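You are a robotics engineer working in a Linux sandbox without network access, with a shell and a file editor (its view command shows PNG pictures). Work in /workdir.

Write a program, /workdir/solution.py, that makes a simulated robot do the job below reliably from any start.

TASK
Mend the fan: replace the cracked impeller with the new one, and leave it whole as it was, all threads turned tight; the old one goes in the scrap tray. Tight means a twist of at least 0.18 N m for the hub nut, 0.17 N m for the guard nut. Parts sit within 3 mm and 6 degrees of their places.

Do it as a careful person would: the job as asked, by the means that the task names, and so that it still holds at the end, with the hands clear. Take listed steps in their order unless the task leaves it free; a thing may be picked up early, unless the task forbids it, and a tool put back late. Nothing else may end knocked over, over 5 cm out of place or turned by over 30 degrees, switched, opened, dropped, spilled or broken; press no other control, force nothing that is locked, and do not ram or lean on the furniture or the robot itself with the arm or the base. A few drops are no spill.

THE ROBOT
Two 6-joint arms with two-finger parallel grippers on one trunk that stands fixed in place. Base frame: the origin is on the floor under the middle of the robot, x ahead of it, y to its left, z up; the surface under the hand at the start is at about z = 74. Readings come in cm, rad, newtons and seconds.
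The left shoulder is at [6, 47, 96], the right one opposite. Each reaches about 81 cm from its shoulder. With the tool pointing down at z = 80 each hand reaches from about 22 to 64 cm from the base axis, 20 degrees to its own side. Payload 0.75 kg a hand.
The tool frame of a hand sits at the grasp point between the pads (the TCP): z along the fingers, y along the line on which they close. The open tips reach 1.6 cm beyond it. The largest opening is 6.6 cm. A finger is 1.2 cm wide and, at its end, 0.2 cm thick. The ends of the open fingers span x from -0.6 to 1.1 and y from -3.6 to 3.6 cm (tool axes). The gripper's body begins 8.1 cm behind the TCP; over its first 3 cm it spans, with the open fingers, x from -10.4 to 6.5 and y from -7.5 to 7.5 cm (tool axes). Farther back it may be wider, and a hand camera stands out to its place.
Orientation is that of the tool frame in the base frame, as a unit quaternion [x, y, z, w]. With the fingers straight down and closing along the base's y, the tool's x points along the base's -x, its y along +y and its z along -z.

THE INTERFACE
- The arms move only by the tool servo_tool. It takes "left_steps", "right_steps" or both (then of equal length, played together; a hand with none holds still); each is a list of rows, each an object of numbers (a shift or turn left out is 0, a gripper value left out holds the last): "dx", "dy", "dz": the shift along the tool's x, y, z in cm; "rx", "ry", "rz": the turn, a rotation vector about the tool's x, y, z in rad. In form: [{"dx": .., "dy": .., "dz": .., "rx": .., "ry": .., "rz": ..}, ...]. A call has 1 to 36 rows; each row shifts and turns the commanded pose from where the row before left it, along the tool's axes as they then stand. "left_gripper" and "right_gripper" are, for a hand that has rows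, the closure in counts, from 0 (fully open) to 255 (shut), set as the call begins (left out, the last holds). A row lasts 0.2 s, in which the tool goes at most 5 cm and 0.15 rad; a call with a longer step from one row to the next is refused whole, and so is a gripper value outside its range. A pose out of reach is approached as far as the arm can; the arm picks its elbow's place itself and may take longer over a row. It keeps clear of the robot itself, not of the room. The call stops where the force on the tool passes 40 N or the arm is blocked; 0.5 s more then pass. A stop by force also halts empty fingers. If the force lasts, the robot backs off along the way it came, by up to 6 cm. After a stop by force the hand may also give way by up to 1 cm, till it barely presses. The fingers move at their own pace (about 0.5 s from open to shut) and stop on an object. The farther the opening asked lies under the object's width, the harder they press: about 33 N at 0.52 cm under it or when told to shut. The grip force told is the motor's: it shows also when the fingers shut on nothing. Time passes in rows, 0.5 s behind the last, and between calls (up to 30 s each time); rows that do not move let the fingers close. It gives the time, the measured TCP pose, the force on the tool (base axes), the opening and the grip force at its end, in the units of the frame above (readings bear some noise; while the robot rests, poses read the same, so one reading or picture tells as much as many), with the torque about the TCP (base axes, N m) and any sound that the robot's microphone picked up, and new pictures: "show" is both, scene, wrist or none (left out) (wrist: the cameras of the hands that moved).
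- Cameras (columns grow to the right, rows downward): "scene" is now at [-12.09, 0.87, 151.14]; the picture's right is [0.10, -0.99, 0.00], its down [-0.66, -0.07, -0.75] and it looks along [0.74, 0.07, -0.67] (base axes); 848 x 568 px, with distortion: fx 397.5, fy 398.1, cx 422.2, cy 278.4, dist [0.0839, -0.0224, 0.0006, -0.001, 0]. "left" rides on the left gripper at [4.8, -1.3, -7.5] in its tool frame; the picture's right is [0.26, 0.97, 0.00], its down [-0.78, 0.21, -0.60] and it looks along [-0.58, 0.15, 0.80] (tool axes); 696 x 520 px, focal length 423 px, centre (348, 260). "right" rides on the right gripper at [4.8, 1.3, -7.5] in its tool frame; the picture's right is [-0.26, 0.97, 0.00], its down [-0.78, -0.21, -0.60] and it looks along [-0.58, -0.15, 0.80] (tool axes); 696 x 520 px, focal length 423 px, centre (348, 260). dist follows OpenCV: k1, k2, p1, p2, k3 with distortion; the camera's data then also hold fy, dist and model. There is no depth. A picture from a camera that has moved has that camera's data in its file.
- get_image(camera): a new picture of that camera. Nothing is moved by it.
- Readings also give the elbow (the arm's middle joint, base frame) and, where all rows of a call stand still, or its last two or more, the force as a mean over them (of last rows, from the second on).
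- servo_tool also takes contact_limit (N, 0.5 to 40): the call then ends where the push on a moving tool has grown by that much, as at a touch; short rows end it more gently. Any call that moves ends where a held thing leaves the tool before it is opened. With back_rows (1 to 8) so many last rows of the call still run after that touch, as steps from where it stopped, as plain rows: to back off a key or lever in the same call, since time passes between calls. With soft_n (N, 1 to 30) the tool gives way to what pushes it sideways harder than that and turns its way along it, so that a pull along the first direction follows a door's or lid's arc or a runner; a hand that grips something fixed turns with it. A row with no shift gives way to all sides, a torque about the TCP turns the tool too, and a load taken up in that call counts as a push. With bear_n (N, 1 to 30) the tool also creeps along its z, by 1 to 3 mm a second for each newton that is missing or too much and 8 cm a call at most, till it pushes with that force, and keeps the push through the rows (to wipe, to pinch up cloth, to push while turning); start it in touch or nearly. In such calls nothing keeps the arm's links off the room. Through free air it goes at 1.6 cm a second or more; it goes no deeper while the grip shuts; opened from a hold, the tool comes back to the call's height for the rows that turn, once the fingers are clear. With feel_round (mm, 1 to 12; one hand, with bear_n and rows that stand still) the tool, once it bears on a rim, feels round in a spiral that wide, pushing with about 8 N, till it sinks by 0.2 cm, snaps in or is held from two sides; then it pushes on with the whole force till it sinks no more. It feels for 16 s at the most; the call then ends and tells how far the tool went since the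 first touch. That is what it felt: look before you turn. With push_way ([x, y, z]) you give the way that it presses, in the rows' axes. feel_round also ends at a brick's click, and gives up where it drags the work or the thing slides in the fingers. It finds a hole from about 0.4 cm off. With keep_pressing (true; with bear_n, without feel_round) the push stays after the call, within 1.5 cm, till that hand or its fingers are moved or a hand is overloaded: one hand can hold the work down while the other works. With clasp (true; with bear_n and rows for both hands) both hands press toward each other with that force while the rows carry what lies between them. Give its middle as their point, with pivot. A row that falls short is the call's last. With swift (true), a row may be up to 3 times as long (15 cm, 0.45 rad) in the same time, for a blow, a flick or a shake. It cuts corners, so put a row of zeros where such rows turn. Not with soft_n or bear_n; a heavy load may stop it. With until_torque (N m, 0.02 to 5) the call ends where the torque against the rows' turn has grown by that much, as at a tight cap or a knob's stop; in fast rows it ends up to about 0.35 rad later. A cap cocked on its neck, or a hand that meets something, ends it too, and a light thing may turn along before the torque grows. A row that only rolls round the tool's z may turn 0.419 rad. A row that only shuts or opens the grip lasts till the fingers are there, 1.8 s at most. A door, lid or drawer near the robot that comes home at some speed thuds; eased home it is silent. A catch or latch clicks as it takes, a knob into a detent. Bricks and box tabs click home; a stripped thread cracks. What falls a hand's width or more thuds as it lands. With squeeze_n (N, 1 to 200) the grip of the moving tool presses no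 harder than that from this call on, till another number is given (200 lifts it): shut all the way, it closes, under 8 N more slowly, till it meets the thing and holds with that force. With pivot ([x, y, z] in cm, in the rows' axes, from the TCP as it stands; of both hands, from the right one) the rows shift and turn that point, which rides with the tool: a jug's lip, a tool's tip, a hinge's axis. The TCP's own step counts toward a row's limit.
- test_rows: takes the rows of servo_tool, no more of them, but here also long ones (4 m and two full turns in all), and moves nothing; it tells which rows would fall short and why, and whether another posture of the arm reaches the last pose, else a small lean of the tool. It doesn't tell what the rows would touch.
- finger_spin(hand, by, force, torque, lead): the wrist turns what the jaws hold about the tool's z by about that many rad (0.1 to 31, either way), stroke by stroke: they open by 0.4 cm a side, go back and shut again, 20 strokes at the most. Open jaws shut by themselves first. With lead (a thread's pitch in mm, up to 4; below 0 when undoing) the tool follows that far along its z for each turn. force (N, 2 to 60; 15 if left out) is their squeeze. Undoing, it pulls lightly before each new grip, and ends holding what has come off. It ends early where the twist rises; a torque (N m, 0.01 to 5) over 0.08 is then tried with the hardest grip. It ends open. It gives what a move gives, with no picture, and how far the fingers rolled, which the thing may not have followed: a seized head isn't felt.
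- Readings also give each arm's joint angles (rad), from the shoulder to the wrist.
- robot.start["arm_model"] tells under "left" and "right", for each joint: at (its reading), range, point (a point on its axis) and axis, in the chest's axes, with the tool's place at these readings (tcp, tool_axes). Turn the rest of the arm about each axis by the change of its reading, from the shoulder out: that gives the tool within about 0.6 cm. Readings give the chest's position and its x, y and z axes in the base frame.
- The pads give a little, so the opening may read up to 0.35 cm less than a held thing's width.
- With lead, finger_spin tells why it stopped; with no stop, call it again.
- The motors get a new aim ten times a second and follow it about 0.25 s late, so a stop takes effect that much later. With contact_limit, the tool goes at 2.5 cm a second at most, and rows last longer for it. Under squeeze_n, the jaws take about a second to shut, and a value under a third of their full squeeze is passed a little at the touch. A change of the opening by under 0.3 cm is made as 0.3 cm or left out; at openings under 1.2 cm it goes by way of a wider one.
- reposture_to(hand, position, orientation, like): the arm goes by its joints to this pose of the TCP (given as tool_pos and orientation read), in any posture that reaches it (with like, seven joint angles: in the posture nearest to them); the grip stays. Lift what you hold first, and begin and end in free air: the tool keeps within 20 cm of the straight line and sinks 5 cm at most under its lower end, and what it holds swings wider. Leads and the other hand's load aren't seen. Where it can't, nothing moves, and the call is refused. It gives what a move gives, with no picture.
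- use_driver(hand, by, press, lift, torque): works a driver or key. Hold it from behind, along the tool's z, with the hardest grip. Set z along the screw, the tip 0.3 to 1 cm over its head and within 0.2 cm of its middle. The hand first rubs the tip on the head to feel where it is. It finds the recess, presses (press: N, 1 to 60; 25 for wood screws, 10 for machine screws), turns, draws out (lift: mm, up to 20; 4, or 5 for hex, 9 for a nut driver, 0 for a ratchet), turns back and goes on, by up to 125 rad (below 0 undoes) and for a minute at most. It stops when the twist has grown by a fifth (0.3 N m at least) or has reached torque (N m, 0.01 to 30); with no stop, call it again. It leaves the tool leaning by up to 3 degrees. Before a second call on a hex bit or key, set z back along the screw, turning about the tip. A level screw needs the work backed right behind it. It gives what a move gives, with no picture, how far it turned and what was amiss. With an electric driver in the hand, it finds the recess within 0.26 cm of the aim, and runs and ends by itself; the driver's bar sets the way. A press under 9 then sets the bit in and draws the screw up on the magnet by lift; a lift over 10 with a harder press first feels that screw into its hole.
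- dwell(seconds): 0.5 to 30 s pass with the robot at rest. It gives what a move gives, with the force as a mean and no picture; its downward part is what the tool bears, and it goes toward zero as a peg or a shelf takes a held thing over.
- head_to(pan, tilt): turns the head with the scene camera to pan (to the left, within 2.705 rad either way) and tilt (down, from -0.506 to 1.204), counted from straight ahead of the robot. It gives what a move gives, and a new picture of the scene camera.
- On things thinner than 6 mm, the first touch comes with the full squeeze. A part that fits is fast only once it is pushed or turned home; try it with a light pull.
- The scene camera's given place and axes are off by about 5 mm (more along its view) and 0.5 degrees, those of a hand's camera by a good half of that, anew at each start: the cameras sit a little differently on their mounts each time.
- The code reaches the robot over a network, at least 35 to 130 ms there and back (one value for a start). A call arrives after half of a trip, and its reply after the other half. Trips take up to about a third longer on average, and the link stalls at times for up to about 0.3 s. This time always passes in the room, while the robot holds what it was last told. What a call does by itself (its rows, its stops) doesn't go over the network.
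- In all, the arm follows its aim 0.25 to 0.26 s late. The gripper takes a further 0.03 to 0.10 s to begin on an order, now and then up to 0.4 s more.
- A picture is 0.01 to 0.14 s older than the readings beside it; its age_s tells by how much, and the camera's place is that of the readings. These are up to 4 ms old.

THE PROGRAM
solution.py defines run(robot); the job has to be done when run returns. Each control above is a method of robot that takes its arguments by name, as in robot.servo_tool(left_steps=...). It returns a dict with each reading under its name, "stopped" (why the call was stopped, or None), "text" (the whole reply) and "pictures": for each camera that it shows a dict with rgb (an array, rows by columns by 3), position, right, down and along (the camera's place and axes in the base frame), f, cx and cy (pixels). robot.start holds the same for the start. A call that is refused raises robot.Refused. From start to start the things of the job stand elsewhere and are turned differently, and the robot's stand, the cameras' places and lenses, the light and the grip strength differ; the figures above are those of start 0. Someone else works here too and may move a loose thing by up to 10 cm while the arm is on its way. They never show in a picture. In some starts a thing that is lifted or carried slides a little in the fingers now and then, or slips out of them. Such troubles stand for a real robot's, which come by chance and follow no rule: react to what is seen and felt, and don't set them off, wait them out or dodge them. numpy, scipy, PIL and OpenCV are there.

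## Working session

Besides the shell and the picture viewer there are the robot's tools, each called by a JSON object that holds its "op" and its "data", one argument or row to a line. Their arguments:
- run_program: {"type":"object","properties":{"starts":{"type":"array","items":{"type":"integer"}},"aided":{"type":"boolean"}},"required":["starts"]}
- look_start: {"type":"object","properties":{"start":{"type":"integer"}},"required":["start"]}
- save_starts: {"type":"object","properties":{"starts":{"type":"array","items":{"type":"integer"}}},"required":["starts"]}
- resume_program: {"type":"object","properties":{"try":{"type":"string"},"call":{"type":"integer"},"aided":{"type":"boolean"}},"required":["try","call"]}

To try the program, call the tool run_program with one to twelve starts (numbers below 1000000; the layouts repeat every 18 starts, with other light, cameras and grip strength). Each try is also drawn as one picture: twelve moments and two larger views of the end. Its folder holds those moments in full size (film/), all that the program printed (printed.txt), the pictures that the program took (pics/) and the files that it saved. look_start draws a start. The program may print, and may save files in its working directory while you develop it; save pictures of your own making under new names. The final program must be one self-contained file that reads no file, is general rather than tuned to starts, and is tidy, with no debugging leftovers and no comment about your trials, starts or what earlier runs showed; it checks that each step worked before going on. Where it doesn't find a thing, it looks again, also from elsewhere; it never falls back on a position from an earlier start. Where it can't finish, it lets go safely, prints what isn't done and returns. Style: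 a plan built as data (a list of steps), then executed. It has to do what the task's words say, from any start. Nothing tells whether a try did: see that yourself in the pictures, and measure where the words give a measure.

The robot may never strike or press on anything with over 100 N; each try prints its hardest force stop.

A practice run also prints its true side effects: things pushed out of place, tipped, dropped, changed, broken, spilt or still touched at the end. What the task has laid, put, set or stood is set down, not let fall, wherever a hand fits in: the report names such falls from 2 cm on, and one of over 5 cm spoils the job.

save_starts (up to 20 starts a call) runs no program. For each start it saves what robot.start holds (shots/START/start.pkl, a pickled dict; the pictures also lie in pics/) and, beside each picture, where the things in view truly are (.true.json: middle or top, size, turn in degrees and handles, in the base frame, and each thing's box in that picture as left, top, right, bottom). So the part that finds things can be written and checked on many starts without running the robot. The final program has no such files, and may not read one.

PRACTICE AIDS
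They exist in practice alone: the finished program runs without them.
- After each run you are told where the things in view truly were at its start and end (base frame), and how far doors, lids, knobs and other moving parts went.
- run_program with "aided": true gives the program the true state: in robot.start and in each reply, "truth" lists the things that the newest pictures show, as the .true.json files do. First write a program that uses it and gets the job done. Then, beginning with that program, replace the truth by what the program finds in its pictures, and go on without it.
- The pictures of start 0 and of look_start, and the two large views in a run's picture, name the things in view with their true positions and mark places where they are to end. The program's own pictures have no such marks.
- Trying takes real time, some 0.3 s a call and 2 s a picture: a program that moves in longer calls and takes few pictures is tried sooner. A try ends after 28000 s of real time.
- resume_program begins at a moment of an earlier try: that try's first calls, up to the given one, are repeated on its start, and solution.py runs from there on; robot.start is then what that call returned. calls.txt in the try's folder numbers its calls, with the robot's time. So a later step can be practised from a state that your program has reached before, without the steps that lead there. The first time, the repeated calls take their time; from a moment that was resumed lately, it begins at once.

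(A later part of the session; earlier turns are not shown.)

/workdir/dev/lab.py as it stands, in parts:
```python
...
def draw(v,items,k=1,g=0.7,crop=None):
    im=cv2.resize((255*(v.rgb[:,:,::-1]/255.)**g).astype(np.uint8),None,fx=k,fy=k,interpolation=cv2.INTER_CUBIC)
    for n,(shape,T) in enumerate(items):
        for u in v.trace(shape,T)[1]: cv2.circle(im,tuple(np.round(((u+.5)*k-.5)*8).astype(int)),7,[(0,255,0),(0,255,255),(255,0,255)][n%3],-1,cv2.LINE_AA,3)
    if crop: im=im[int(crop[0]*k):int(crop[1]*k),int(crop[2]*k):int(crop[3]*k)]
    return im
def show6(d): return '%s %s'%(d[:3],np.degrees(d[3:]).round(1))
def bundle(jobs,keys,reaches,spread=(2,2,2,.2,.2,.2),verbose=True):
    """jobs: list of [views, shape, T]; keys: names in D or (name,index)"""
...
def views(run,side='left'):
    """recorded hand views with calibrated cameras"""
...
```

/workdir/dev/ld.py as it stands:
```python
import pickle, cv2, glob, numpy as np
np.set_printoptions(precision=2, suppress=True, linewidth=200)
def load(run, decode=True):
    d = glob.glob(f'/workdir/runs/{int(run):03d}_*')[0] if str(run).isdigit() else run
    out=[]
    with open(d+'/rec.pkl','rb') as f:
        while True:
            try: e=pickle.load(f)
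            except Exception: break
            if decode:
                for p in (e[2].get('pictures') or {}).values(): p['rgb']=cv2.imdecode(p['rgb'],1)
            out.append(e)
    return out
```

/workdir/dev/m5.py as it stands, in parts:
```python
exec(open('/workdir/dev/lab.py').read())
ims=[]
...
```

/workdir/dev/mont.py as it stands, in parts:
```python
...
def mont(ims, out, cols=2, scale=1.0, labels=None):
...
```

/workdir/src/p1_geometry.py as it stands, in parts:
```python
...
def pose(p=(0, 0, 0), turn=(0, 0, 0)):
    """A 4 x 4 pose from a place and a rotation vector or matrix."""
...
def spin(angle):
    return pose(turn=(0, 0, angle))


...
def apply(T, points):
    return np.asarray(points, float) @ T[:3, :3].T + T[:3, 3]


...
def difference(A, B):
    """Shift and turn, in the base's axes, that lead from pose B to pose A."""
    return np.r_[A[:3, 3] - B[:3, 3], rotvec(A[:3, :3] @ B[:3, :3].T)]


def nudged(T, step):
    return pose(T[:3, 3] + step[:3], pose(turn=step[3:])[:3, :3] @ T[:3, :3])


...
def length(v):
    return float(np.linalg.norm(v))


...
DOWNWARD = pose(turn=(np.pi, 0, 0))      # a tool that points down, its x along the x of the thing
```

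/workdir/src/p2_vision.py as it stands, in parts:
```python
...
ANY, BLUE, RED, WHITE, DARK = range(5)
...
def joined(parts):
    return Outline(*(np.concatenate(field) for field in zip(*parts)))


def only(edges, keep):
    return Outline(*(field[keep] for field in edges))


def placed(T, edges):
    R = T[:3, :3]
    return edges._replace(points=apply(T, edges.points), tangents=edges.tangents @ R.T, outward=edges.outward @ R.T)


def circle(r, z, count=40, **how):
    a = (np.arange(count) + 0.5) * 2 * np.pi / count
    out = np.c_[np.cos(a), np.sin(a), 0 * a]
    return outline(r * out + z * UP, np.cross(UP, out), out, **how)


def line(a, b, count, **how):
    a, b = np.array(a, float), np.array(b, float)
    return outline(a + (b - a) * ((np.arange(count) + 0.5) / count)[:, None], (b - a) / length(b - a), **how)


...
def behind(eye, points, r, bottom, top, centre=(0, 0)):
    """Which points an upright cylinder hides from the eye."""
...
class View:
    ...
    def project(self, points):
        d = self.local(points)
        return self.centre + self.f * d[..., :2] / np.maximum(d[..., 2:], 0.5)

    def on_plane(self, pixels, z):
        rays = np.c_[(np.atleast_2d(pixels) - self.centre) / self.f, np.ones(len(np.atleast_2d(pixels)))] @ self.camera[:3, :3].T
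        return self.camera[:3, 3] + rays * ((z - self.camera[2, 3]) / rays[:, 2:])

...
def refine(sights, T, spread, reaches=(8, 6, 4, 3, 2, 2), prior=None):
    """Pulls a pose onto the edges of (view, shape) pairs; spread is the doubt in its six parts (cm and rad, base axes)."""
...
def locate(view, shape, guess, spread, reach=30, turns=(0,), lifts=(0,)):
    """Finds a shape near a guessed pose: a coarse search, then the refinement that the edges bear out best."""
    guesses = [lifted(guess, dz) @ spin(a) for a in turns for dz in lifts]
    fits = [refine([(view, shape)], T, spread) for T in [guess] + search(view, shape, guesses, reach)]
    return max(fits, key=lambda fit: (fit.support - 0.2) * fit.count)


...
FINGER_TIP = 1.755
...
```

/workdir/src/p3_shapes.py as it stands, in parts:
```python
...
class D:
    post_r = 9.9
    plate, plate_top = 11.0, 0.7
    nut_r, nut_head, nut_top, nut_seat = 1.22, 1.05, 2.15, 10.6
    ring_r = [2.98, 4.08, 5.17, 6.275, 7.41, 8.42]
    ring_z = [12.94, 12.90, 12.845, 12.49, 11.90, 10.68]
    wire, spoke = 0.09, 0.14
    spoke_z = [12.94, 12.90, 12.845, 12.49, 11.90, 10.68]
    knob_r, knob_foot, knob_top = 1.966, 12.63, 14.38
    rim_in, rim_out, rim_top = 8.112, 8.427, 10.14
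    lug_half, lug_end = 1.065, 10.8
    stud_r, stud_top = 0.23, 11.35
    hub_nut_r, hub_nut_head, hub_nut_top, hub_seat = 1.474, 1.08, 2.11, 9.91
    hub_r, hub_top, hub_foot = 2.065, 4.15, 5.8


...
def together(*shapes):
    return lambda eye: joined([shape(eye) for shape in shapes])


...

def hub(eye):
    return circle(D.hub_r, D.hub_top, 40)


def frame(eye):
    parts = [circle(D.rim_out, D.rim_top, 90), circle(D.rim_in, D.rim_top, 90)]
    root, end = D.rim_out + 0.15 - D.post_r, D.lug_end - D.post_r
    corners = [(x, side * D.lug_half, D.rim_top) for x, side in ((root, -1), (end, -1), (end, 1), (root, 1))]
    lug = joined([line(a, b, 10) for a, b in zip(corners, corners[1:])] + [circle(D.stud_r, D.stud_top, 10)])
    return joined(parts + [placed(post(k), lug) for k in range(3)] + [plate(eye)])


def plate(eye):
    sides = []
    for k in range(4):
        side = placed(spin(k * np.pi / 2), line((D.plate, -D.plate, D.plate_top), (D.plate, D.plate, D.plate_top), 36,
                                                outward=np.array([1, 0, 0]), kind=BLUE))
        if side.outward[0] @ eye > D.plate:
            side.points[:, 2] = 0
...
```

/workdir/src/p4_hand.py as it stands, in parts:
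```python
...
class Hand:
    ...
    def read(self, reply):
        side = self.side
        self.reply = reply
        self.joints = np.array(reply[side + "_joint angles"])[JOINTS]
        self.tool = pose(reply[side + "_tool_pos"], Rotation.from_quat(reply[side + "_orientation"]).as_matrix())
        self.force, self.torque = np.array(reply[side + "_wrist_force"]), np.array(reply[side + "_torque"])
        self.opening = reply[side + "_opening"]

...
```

View /workdir/v/a.png

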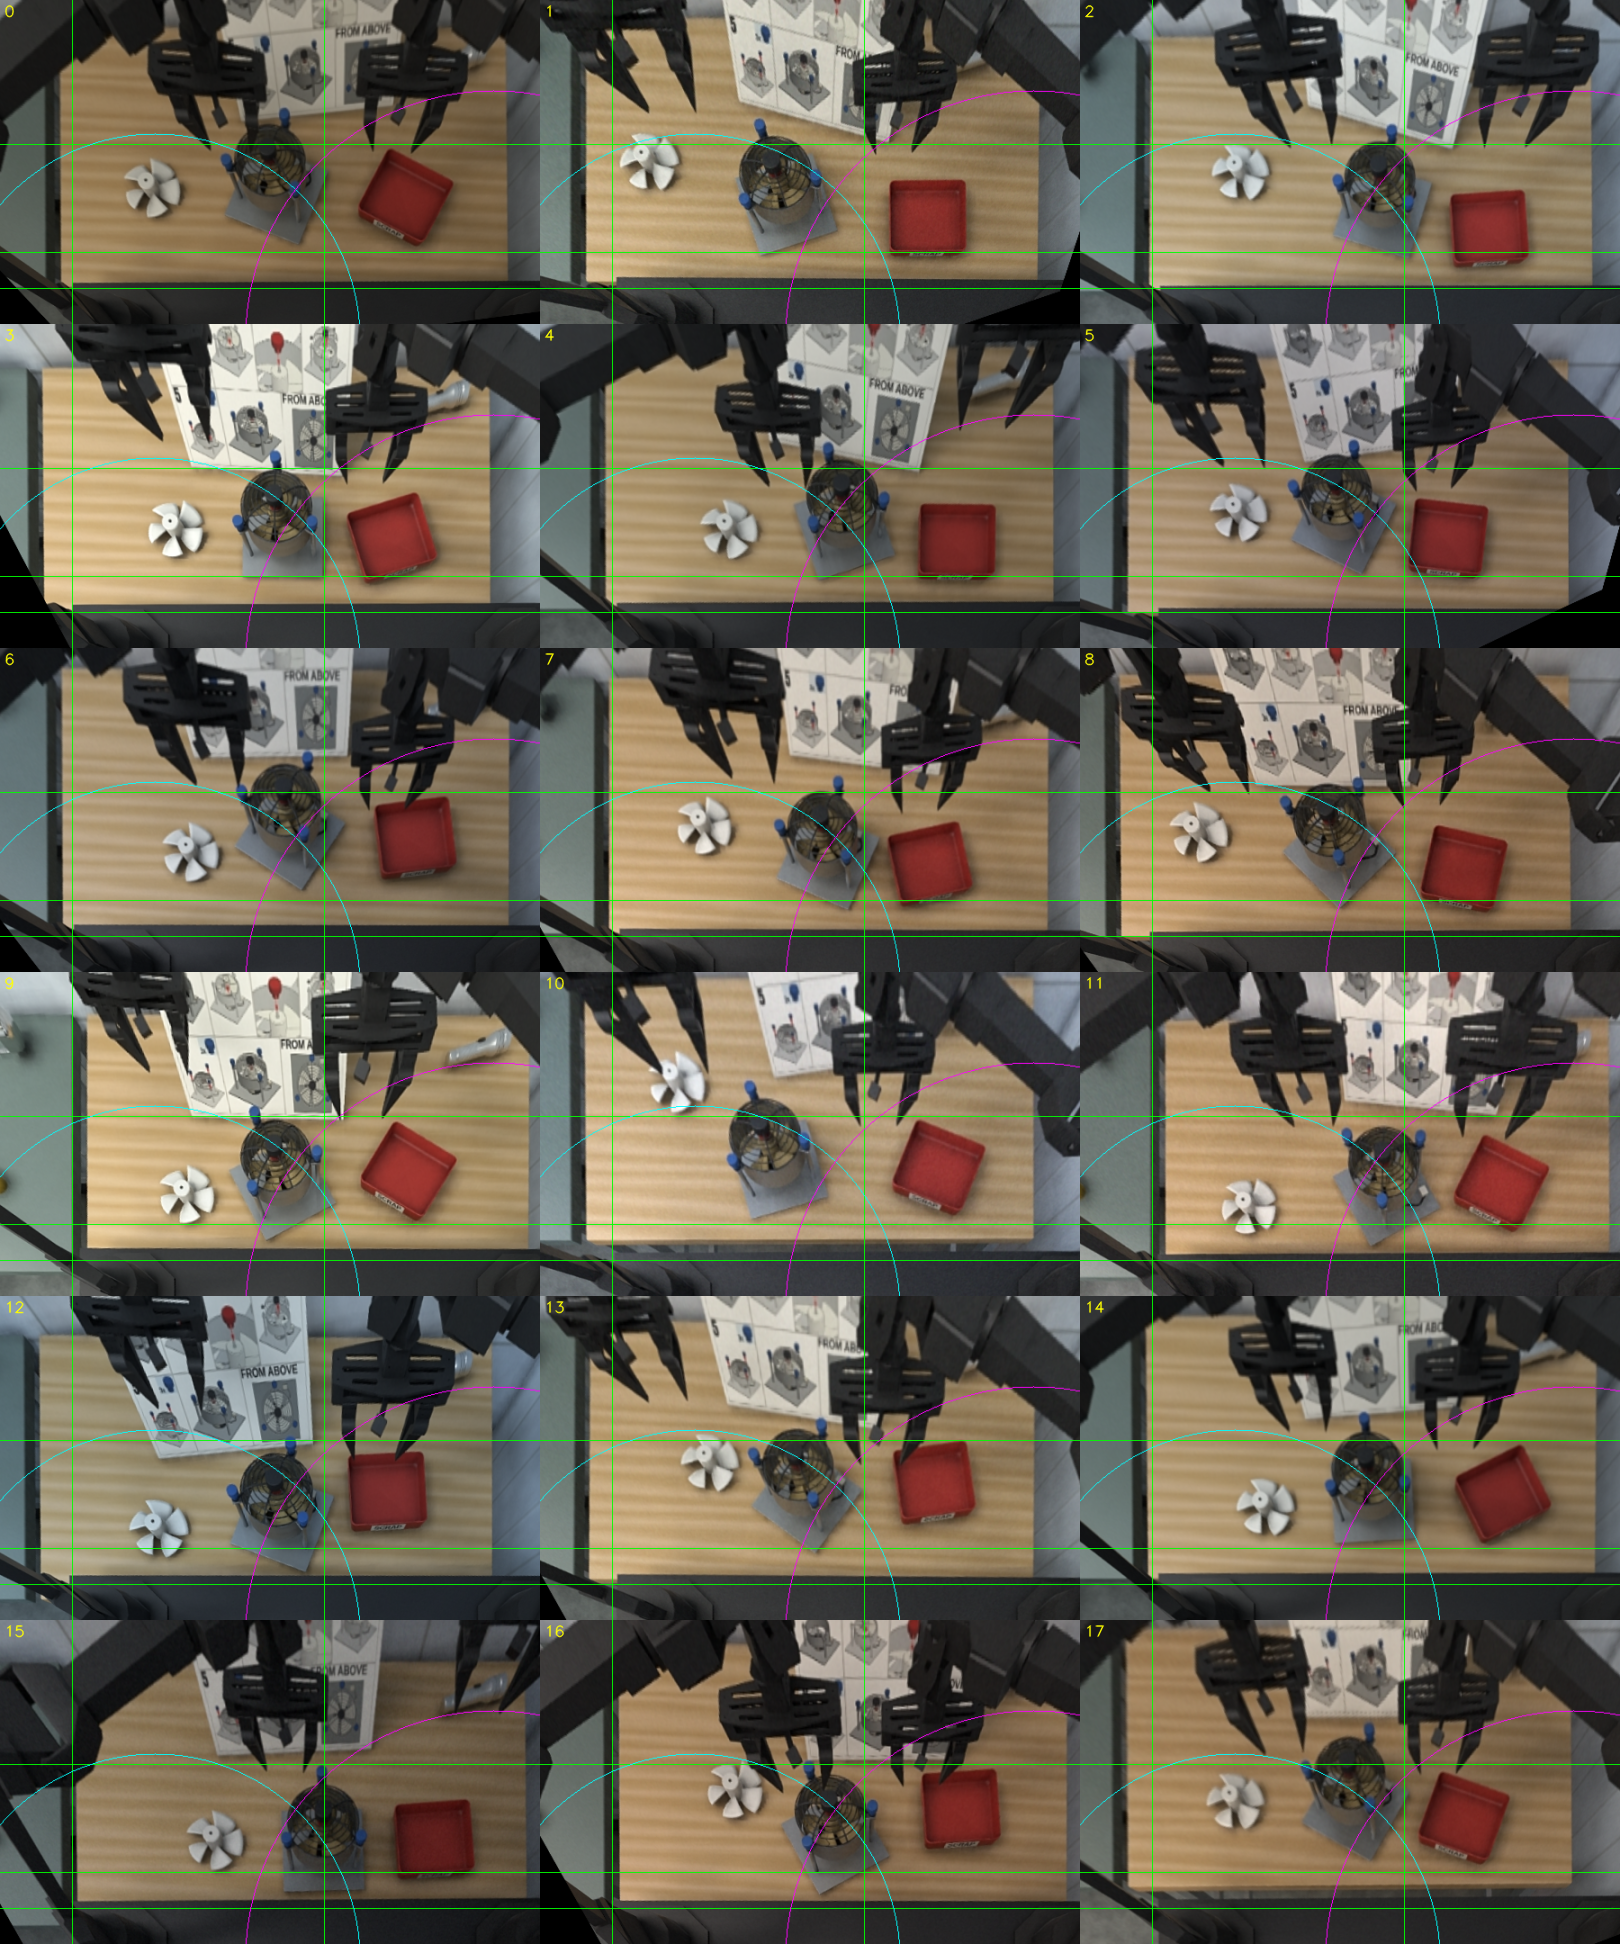

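```bash
cd /workdir && python3 dev/sh.py runs/023_start10 -t bare,held,new,put,carry,over -c 0,520,0,696 -s 0.56 -n 5
```

```text
(no output)
```

View /workdir/v/a.png

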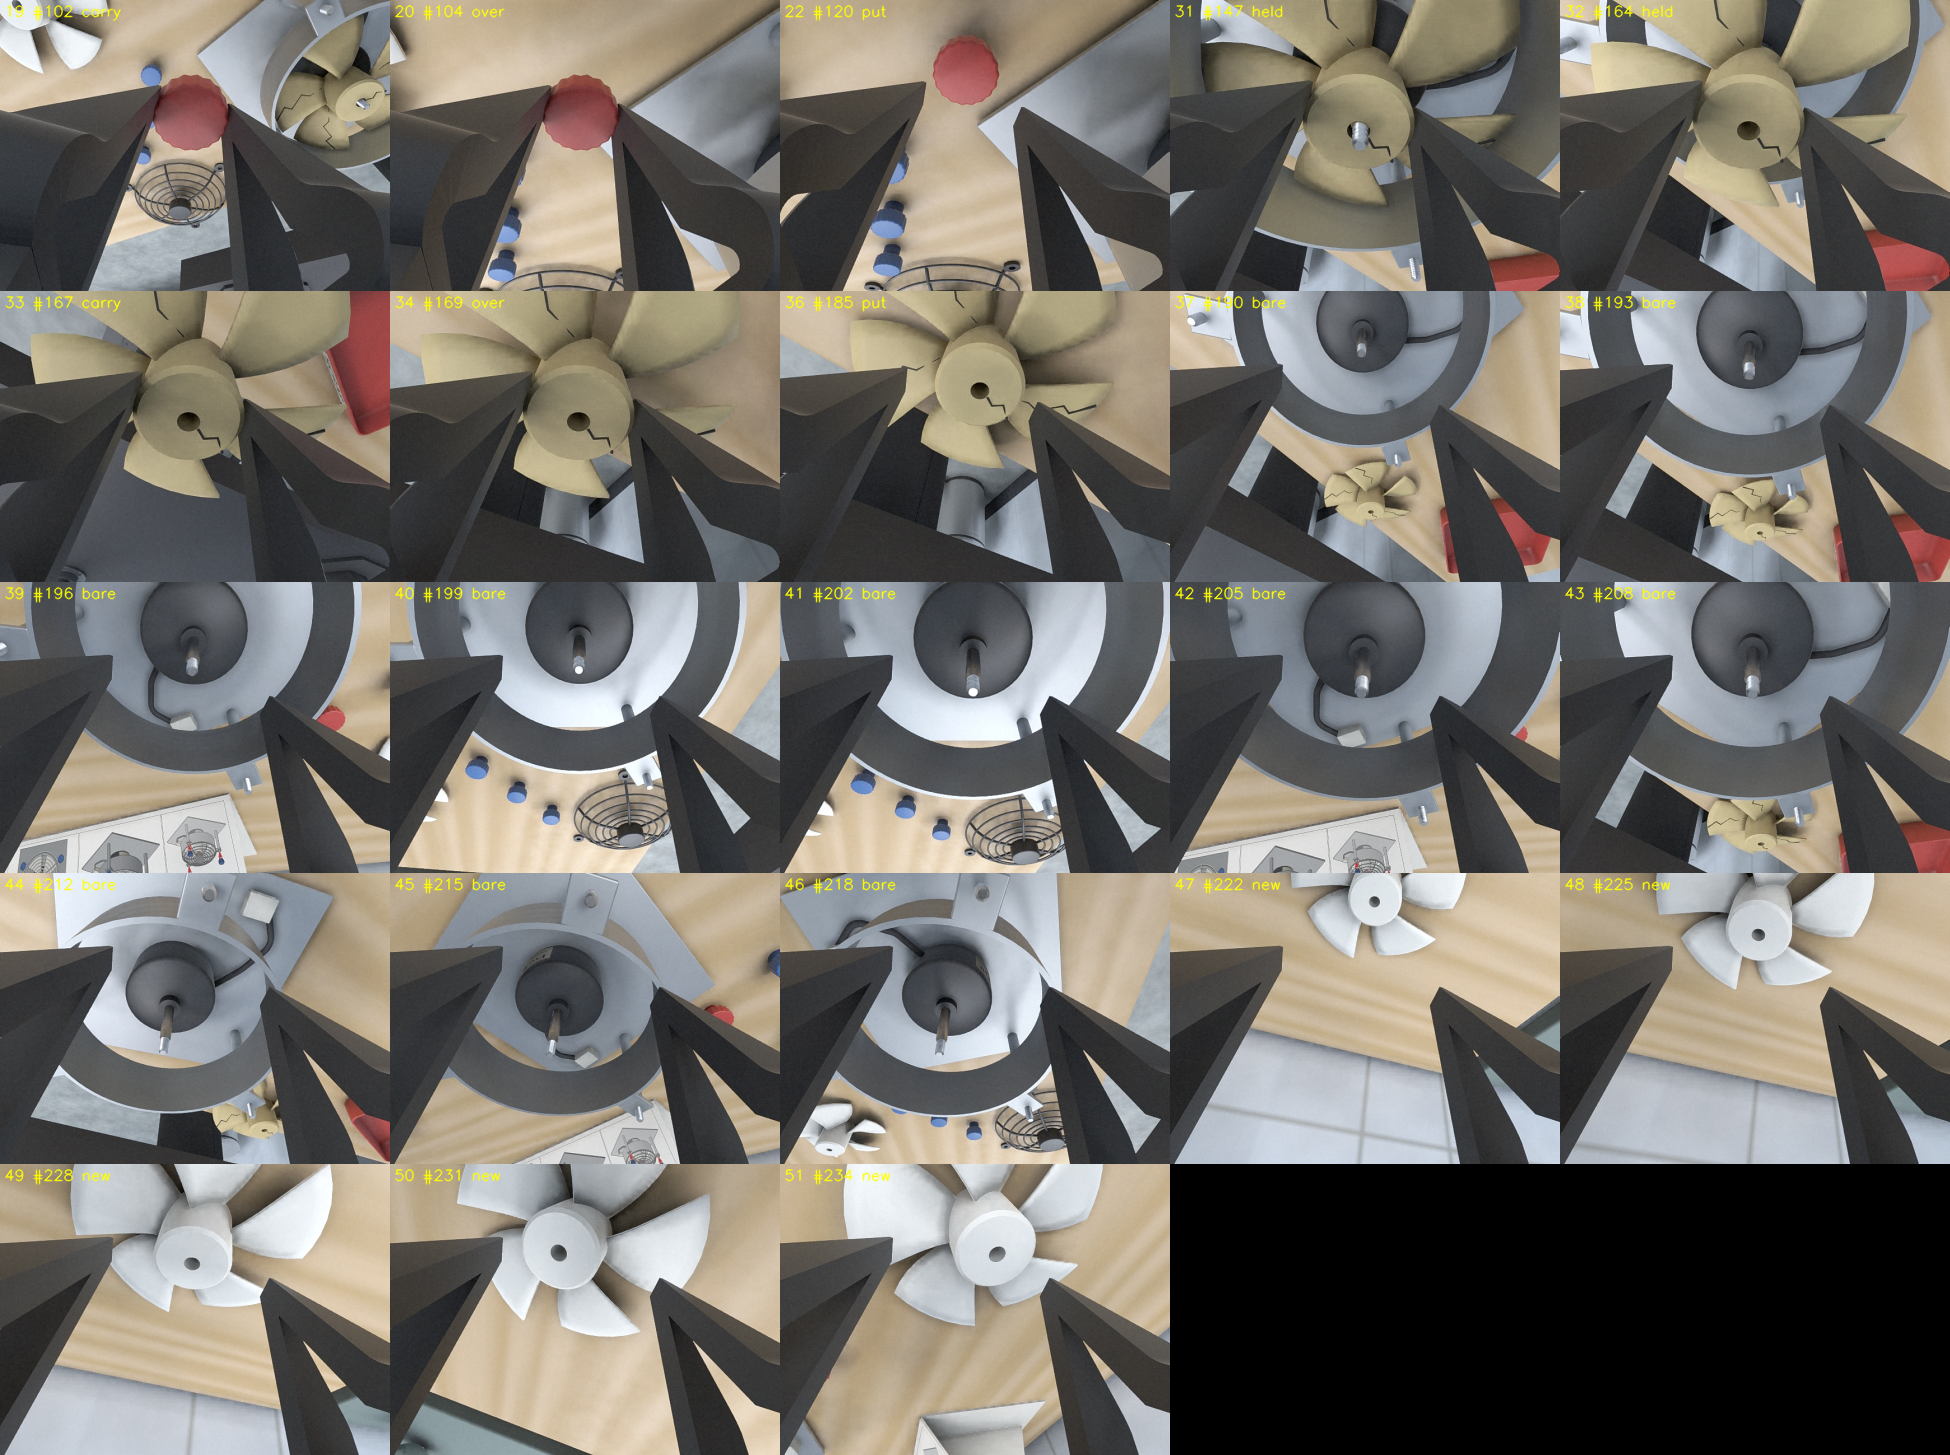

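```bash
cd /workdir && cat > dev/m6.py <<'E'
exec(open('/workdir/dev/lab.py').read())
V=views('runs/023_start10')
N=[v for v in V if v.tag=='new']
ims=[]
for v in (N[2],N[3],N[4],N[1]):
    im=cv2.resize(v.rgb[0:330,80:620,::-1],None,fx=1.7,fy=1.7,interpolation=cv2.INTER_CUBIC)
    for x in range(100,620,50): cv2.putText(im,str(x),(int((x-80)*1.7)-12,555),0,.4,(0,0,255),1);cv2.line(im,(int((x-80)*1.7),530),(int((x-80)*1.7),542),(0,0,255))
    for y in range(50,330,50): cv2.putText(im,str(y),(14,int(y*1.7)+4),0,.4,(0,0,255),1);cv2.line(im,(0,int(y*1.7)),(12,int(y*1.7)),(0,0,255))
    ims.append(im)
mont(ims,'v/a.png',2,1,['']*4)
print([t for t in N[2].truth if 'new' in t['name']])
E
python3 dev/m6.py
```

```text
[{'name': 'new impeller', 'centre': [67.6, 50.6, 76.0], 'size': [15.0, 15.0, 4.1], 'yaw': -39.0, 'tilt': 0, 'foot_top_z': [74.0, 78.1], 'handles': [[67.6, 50.6, 77.3]]}]
```

View /workdir/v/a.png

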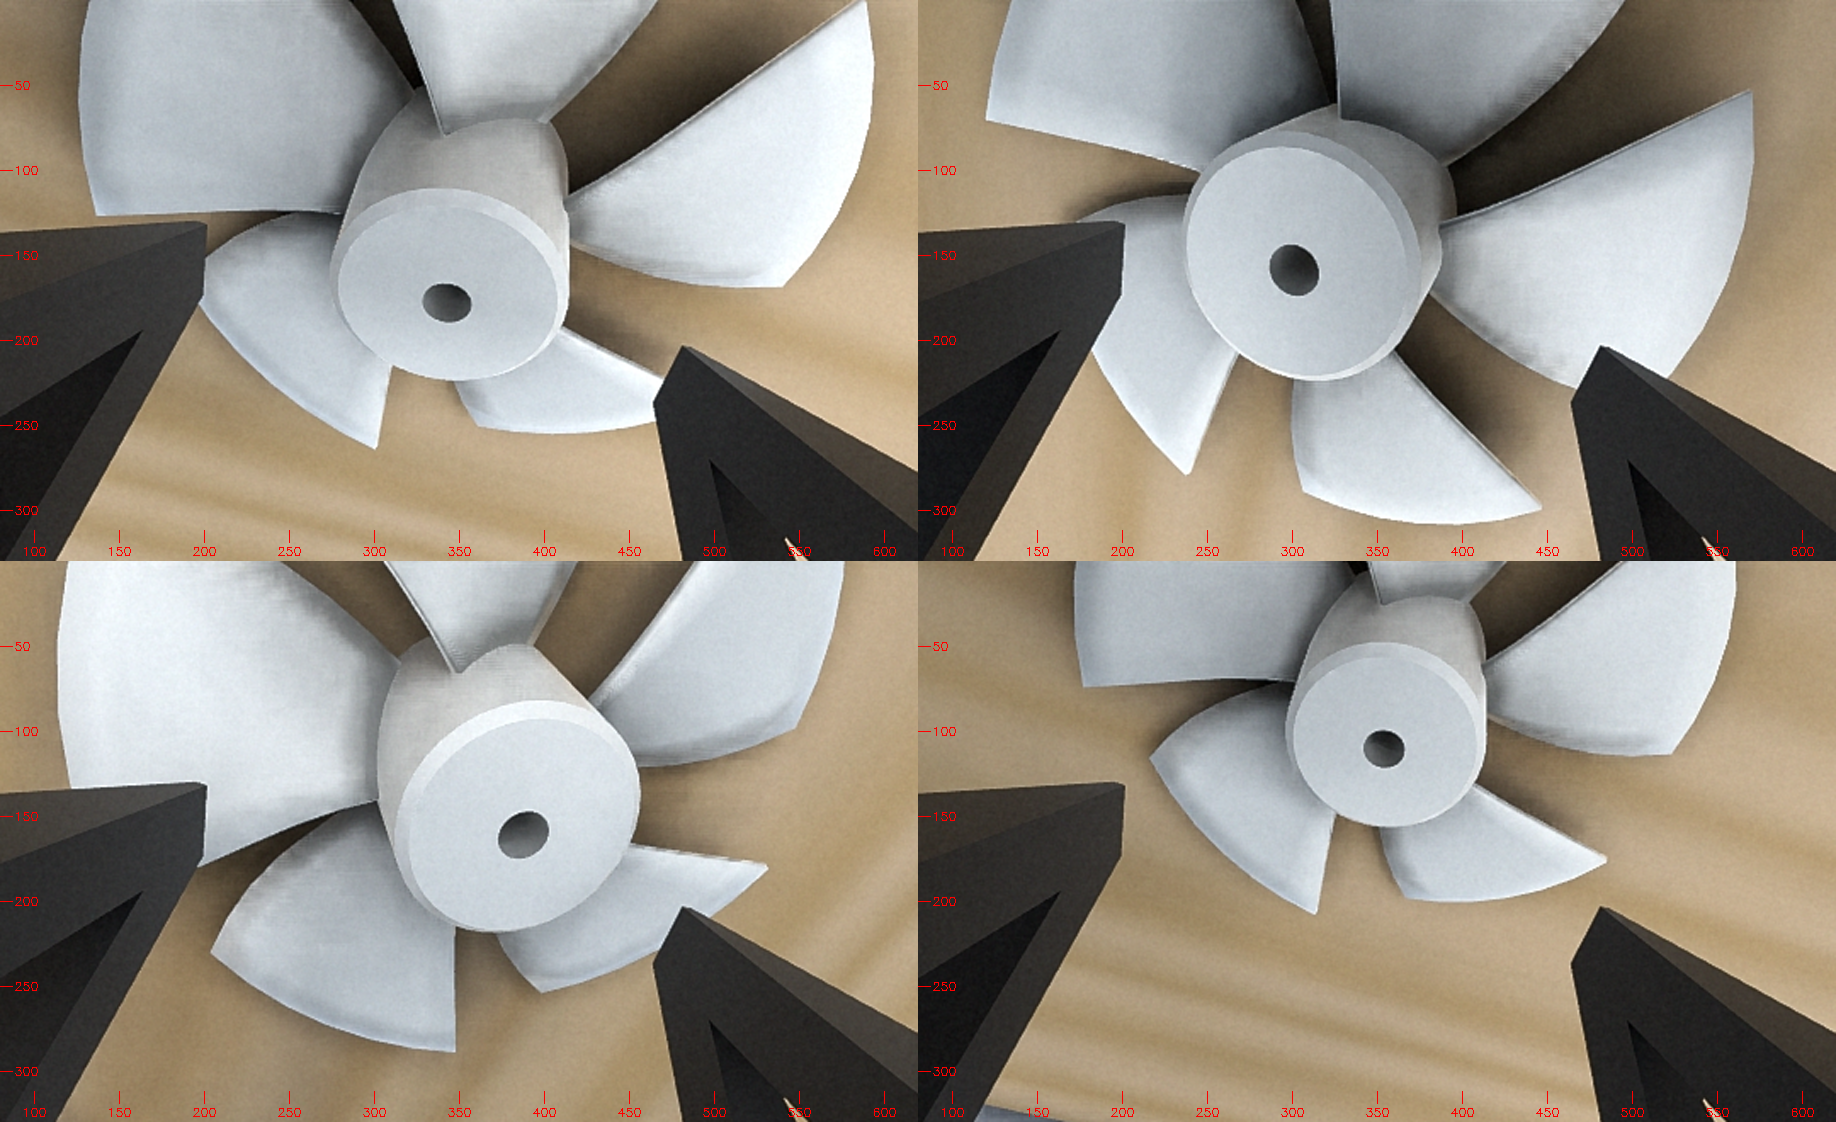

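```bash
cd /workdir && cat > dev/m6.py <<'E'
exec(open('/workdir/dev/lab.py').read())
from scipy.optimize import least_squares
V=views('runs/023_start10')
N=[v for v in V if v.tag=='new']
obs={2:dict(b=[(447,303)],h=[(96,215),(377,449)],l=[(477,427),(783,287)],r=[(445,134)]),
3:dict(b=[(376,270)],h=[(68,120),(269,474),(623,508),(833,90)],l=[(385,491)],r=[(422,118)]),
4:dict(b=[(523,273)],h=[(198,305),(455,490),(767,306)],l=[(211,391),(541,431),(796,167)],r=[(458,111)]),
1:dict(b=[(466,187)],h=[(165,125),(398,352),(688,297)],l=[(231,197),(487,336),(753,192)],r=[(463,42)])}
def px(p): return np.array([80+(p[0]+.5)/1.7-.5,(p[1]+.5)/1.7-.5])
for i,o in obs.items():
    c=N[i].on_plane(px(o['b'][0]),78.1)[0]
    for k,z in (('h',76.3),('l',74.3),('r',76.3)):
        print(i,k,[(round(length(d),1),round(np.degrees(np.arctan2(d[1],d[0]))%60)) for d in (N[i].on_plane(px(p),z)[0][:2]-c[:2] for p in o[k])],c)
def cyl(r,a,z): return np.array([[r*np.cos(a+k*np.pi/3),r*np.sin(a+k*np.pi/3),z] for k in range(6)])
def res(x):
    out=[]
    G=dict(b=np.array([[0,0,4.1]]),h=cyl(7.5,0,x[0]),l=cyl(x[1],x[2],x[3]),r=cyl(2.15,x[4],x[5]))
    for j,(i,o) in enumerate(obs.items()):
        c=N[i].on_plane(px(o['b'][0]),78.1)[0];d=x[7+6*j:13+6*j]
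        T=nudged(pose(c-[0,0,4.1],(0,0,x[6])),d);out+=list(d/[1,1,1,.03,.03,.03])
        for k in o:
            U=N[i].project(apply(T,G[k]))
            for p in o[k]:
                e=U-px(p);out+=list(e[np.argmin((e**2).sum(1))])
    return np.array(out)
best=min((least_squares(res,np.r_[2.3,7.5,s,.3,0,2.3,a,np.zeros(24)]) for a in np.arange(0,1.05,.2) for s in (-.7,.7)),key=lambda r:r.cost)
print(best.cost,best.x[:7],best.x[7:].reshape(4,6))
E
python3 dev/m6.py
```

```text
2 h [(7.1, 43), (6.9, 57)] [67.59 50.5  78.1 ]
2 l [(7.7, 19), (7.7, 29)] [67.59 50.5  78.1 ]
2 r [(2.2, 19)] [67.59 50.5  78.1 ]
3 h [(7.1, 57), (7.2, 10), (7.3, 22), (7.3, 34)] [67.57 50.51 78.1 ]
3 l [(7.8, 30)] [67.57 50.51 78.1 ]
3 r [(2.1, 32)] [67.57 50.51 78.1 ]
4 h [(5.6, 30), (6.9, 44), (6.9, 59)] [67.53 50.51 78.1 ]
4 l [(7.5, 56), (7.5, 7), (7.6, 18)] [67.53 50.51 78.1 ]
4 r [(2.2, 9)] [67.53 50.51 78.1 ]
1 h [(7.2, 43), (7.0, 57), (7.2, 11)] [67.56 50.56 78.1 ]
1 l [(7.5, 8), (7.6, 19), (7.7, 30)] [67.56 50.56 78.1 ]
1 r [(2.2, 20)] [67.56 50.56 78.1 ]
7620.790070204601 [-3.39 10.48 -0.72 -9.96  0.35  7.08 -0.09] [[-2.67 -0.28  4.78  0.03 -0.28  0.04]
 [-1.26 -0.04  3.49  0.25 -0.   -0.  ]
 [-1.17  1.1   3.91 -0.1  -0.22 -0.1 ]
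 [-2.4  -0.29  5.32  0.02 -0.2   0.06]]
```

```bash
cd /workdir && sed -i 's#np.cos(a+k\*np.pi/3),r\*np.sin(a+k\*np.pi/3),z\] for k in range(6)#np.cos(a+k*np.pi*.4),r*np.sin(a+k*np.pi*.4),z] for k in range(5)#; s/%60/%72/; s/np.arange(0,1.05,.2)/np.arange(0,1.25,.2)/; s/h=\[(198,305),(455,490),(767,306)\]/h=[(455,490),(767,306)]/' dev/m6.py && python3 dev/m6.py | tail -6
```

```text
1 l [(7.5, 20), (7.6, 19), (7.7, 18)] [67.56 50.56 78.1 ]
1 r [(2.2, 56)] [67.56 50.56 78.1 ]
3.7633791642494194 [ 1.98  7.48 -0.88  0.65 -0.21  2.08  1.21] [[ 0.04  0.07 -0.12  0.01  0.01 -0.  ]
 [ 0.03  0.15 -0.2   0.01  0.01  0.  ]
 [ 0.05 -0.02 -0.22  0.02  0.02 -0.  ]
 [ 0.04  0.05 -0.18  0.01  0.01  0.  ]]
```

```bash
cd /workdir && python3 - <<'E'
import re
s=open('src/p3_shapes.py').read()
s=s.replace("    hub_r, hub_top, hub_foot = 2.065, 4.15, 5.8\n","""    hub_r, hub_top, hub_foot = 2.15, 4.1, 5.8
    hub_face, hub_side, bore = 1.9, 3.85, 0.42
    blade_r = [2.6, 5.0, 7.5, 7.5, 7.5, 7.5, 7.5, 6.4, 5.2]
    blade_a = [-0.18, -0.06, 0.0, -0.22, -0.44, -0.66, -0.88, -0.95, -1.0]
    blade_z = [2.08, 2.03, 1.98, 1.65, 1.32, 0.98, 0.65, 0.55, 0.45]
    eyelet_r, eyelet_foot, eyelet_top = 0.85, 10.14, 10.6
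    motor_r, motor_top, duct_foot = 3.3, 5.0, 5.0
""")
s=s.replace('''def hub(eye):
    return circle(D.hub_r, D.hub_top, 40)
''','''def hub(eye):
    face, side = circle(D.hub_face, D.hub_top, 36), circle(D.hub_r, D.hub_side, 36)
    return joined([face, only(side, side.outward @ eye > 0), circle(D.bore, D.hub_top, 16, kind=DARK, weight=2.0)])


def blade_corners():
    return np.c_[D.blade_r * np.cos(D.blade_a), D.blade_r * np.sin(D.blade_a), D.blade_z]


def blades(eye):
    corners = blade_corners()
    blade = joined([line(a, b, 5) for a, b in zip(corners, corners[1:])])
    edges = joined([placed(spin(k * 2 * np.pi / 5), blade) for k in range(5)])
    return only(edges, ~behind(eye, edges.points, D.hub_r + 0.1, 0, D.hub_top))


impeller = together(hub, blades)
''')
open('src/p3_shapes.py','w').write(s)
E
cat > dev/m7.py <<'E'
exec(open('/workdir/dev/lab.py').read())
V=views('runs/023_start10')
jobs=[]
SP=(.6,.6,.6,.04,.04,.1)
for v in V:
    if v.tag=='new' and v.n>223: g=pose((67.6,50.6,73.8),(0,0,1.21));turns=(0,)
    elif v.tag in('held','carry','over') and v.n>140: g=v.tool@pose((0,0,FINGER_TIP+2.9))@DOWNWARD;turns=np.arange(0,1.25,.1)
    elif v.tag=='put' and v.n>140: g=pose((31.4,3,74));turns=np.arange(0,1.25,.1)
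    elif v.tag=='shaft': g=pose((46.2,24.8,79.8));turns=np.arange(0,1.25,.1)
    else: continue
    t=time.time();f=locate(v,impeller,g,SP,30,turns);print(v.n,v.tag,'%.2f'%f.support,f.count,show6(difference(f.pose,g)),'%.1fs'%(time.time()-t))
    if f.support>0.5: jobs.append([[v],impeller,f.pose])
keys=['hub_face','hub_side','bore']+[('blade_z',i) for i in range(9)]+[('blade_a',i) for i in (0,1,6,7,8)]+[('blade_r',i) for i in (3,4,5,6)]
bundle(jobs,keys,(6,4,3,3,2,2,2))
ims=[]
for vs,sh,T in jobs:
    f=refine([(vs[0],sh)],T,SP,(2,2));print(vs[0].n,'%.2f'%f.support,end='; ');ims.append(draw(vs[0],[(sh,f.pose)],1,crop=(0,420,0,696)))
mont(ims[::2][:6]+ims[-3:],'v/a.png',3,0.9,['']*9)
E
python3 dev/m7.py
```

```text
125 shaft 0.67 198 [ 0.05  0.52 -0.2 ] [ 1.7  0.2 29.9] 0.3s
128 shaft 0.64 186 [ 0.06  0.43 -0.17] [ 1.5  0.1 29.8] 0.3s
131 shaft 0.59 185 [ 0.18  0.35 -0.14] [ 1.1 -0.1 30. ] 0.3s
134 shaft 0.64 182 [ 0.18  0.51 -0.13] [ 1.5 -0.2 29.9] 0.3s
137 shaft 0.60 186 [ 0.17  0.48 -0.16] [ 1.7 -0.3 29.9] 0.3s
140 shaft 0.61 172 [ 0.19  0.36 -0.14] [ 1.1 -0.1 30.2] 0.3s
143 shaft 0.63 180 [ 0.07  0.39 -0.14] [ 1.5  0.  29.8] 0.3s
147 held 0.44 160 [-0.29 -0.27 -0.1 ] [ 1.4 -2.3 63.5] 0.3s
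164 held 0.50 138 [-0.16 -0.09  0.24] [ 1.2 -0.5 47.9] 0.3s
167 carry 0.55 153 [-0.1  -0.01  0.31] [-0.4  0.2  5.7] 0.2s
169 over 0.52 153 [-0.1  -0.01  0.3 ] [-0.4  0.3  5.7] 0.2s
185 put 0.63 182 [ 0.28  0.65 -0.29] [ 1.7 -0.5 10.7] 0.3s
225 new 0.76 197 [-0.03  0.01  0.11] [0.7 0.7 0.2] 0.1s
228 new 0.75 188 [ 0.03 -0.05  0.09] [0.7 0.7 0. ] 0.1s
231 new 0.65 185 [-0.02  0.03  0.08] [1.2 0.5 0.3] 0.2s
234 new 0.66 183 [-0.05 -0.11  0.03] [0.9 0.9 0.1] 0.1s
hub_face 1.953
hub_side 3.9
bore 0.437
blade_z [2.073, 1.967, 1.882, 1.71, 1.318, 0.993, 0.654, 0.61, 0.541]
blade_a [-0.177, -0.059, 0.0, -0.22, -0.44, -0.66, -0.889, -0.952, -1.022]
blade_r [2.6, 5.0, 7.5, 7.346, 7.384, 7.369, 7.367, 6.4, 5.2]
125 0.82; 128 0.85; 131 0.78; 134 0.83; 137 0.84; 140 0.82; 143 0.86; 167 0.53; 169 0.55; 185 0.85; 225 0.95; 228 0.96; 231 0.92; 234 0.95; 
```

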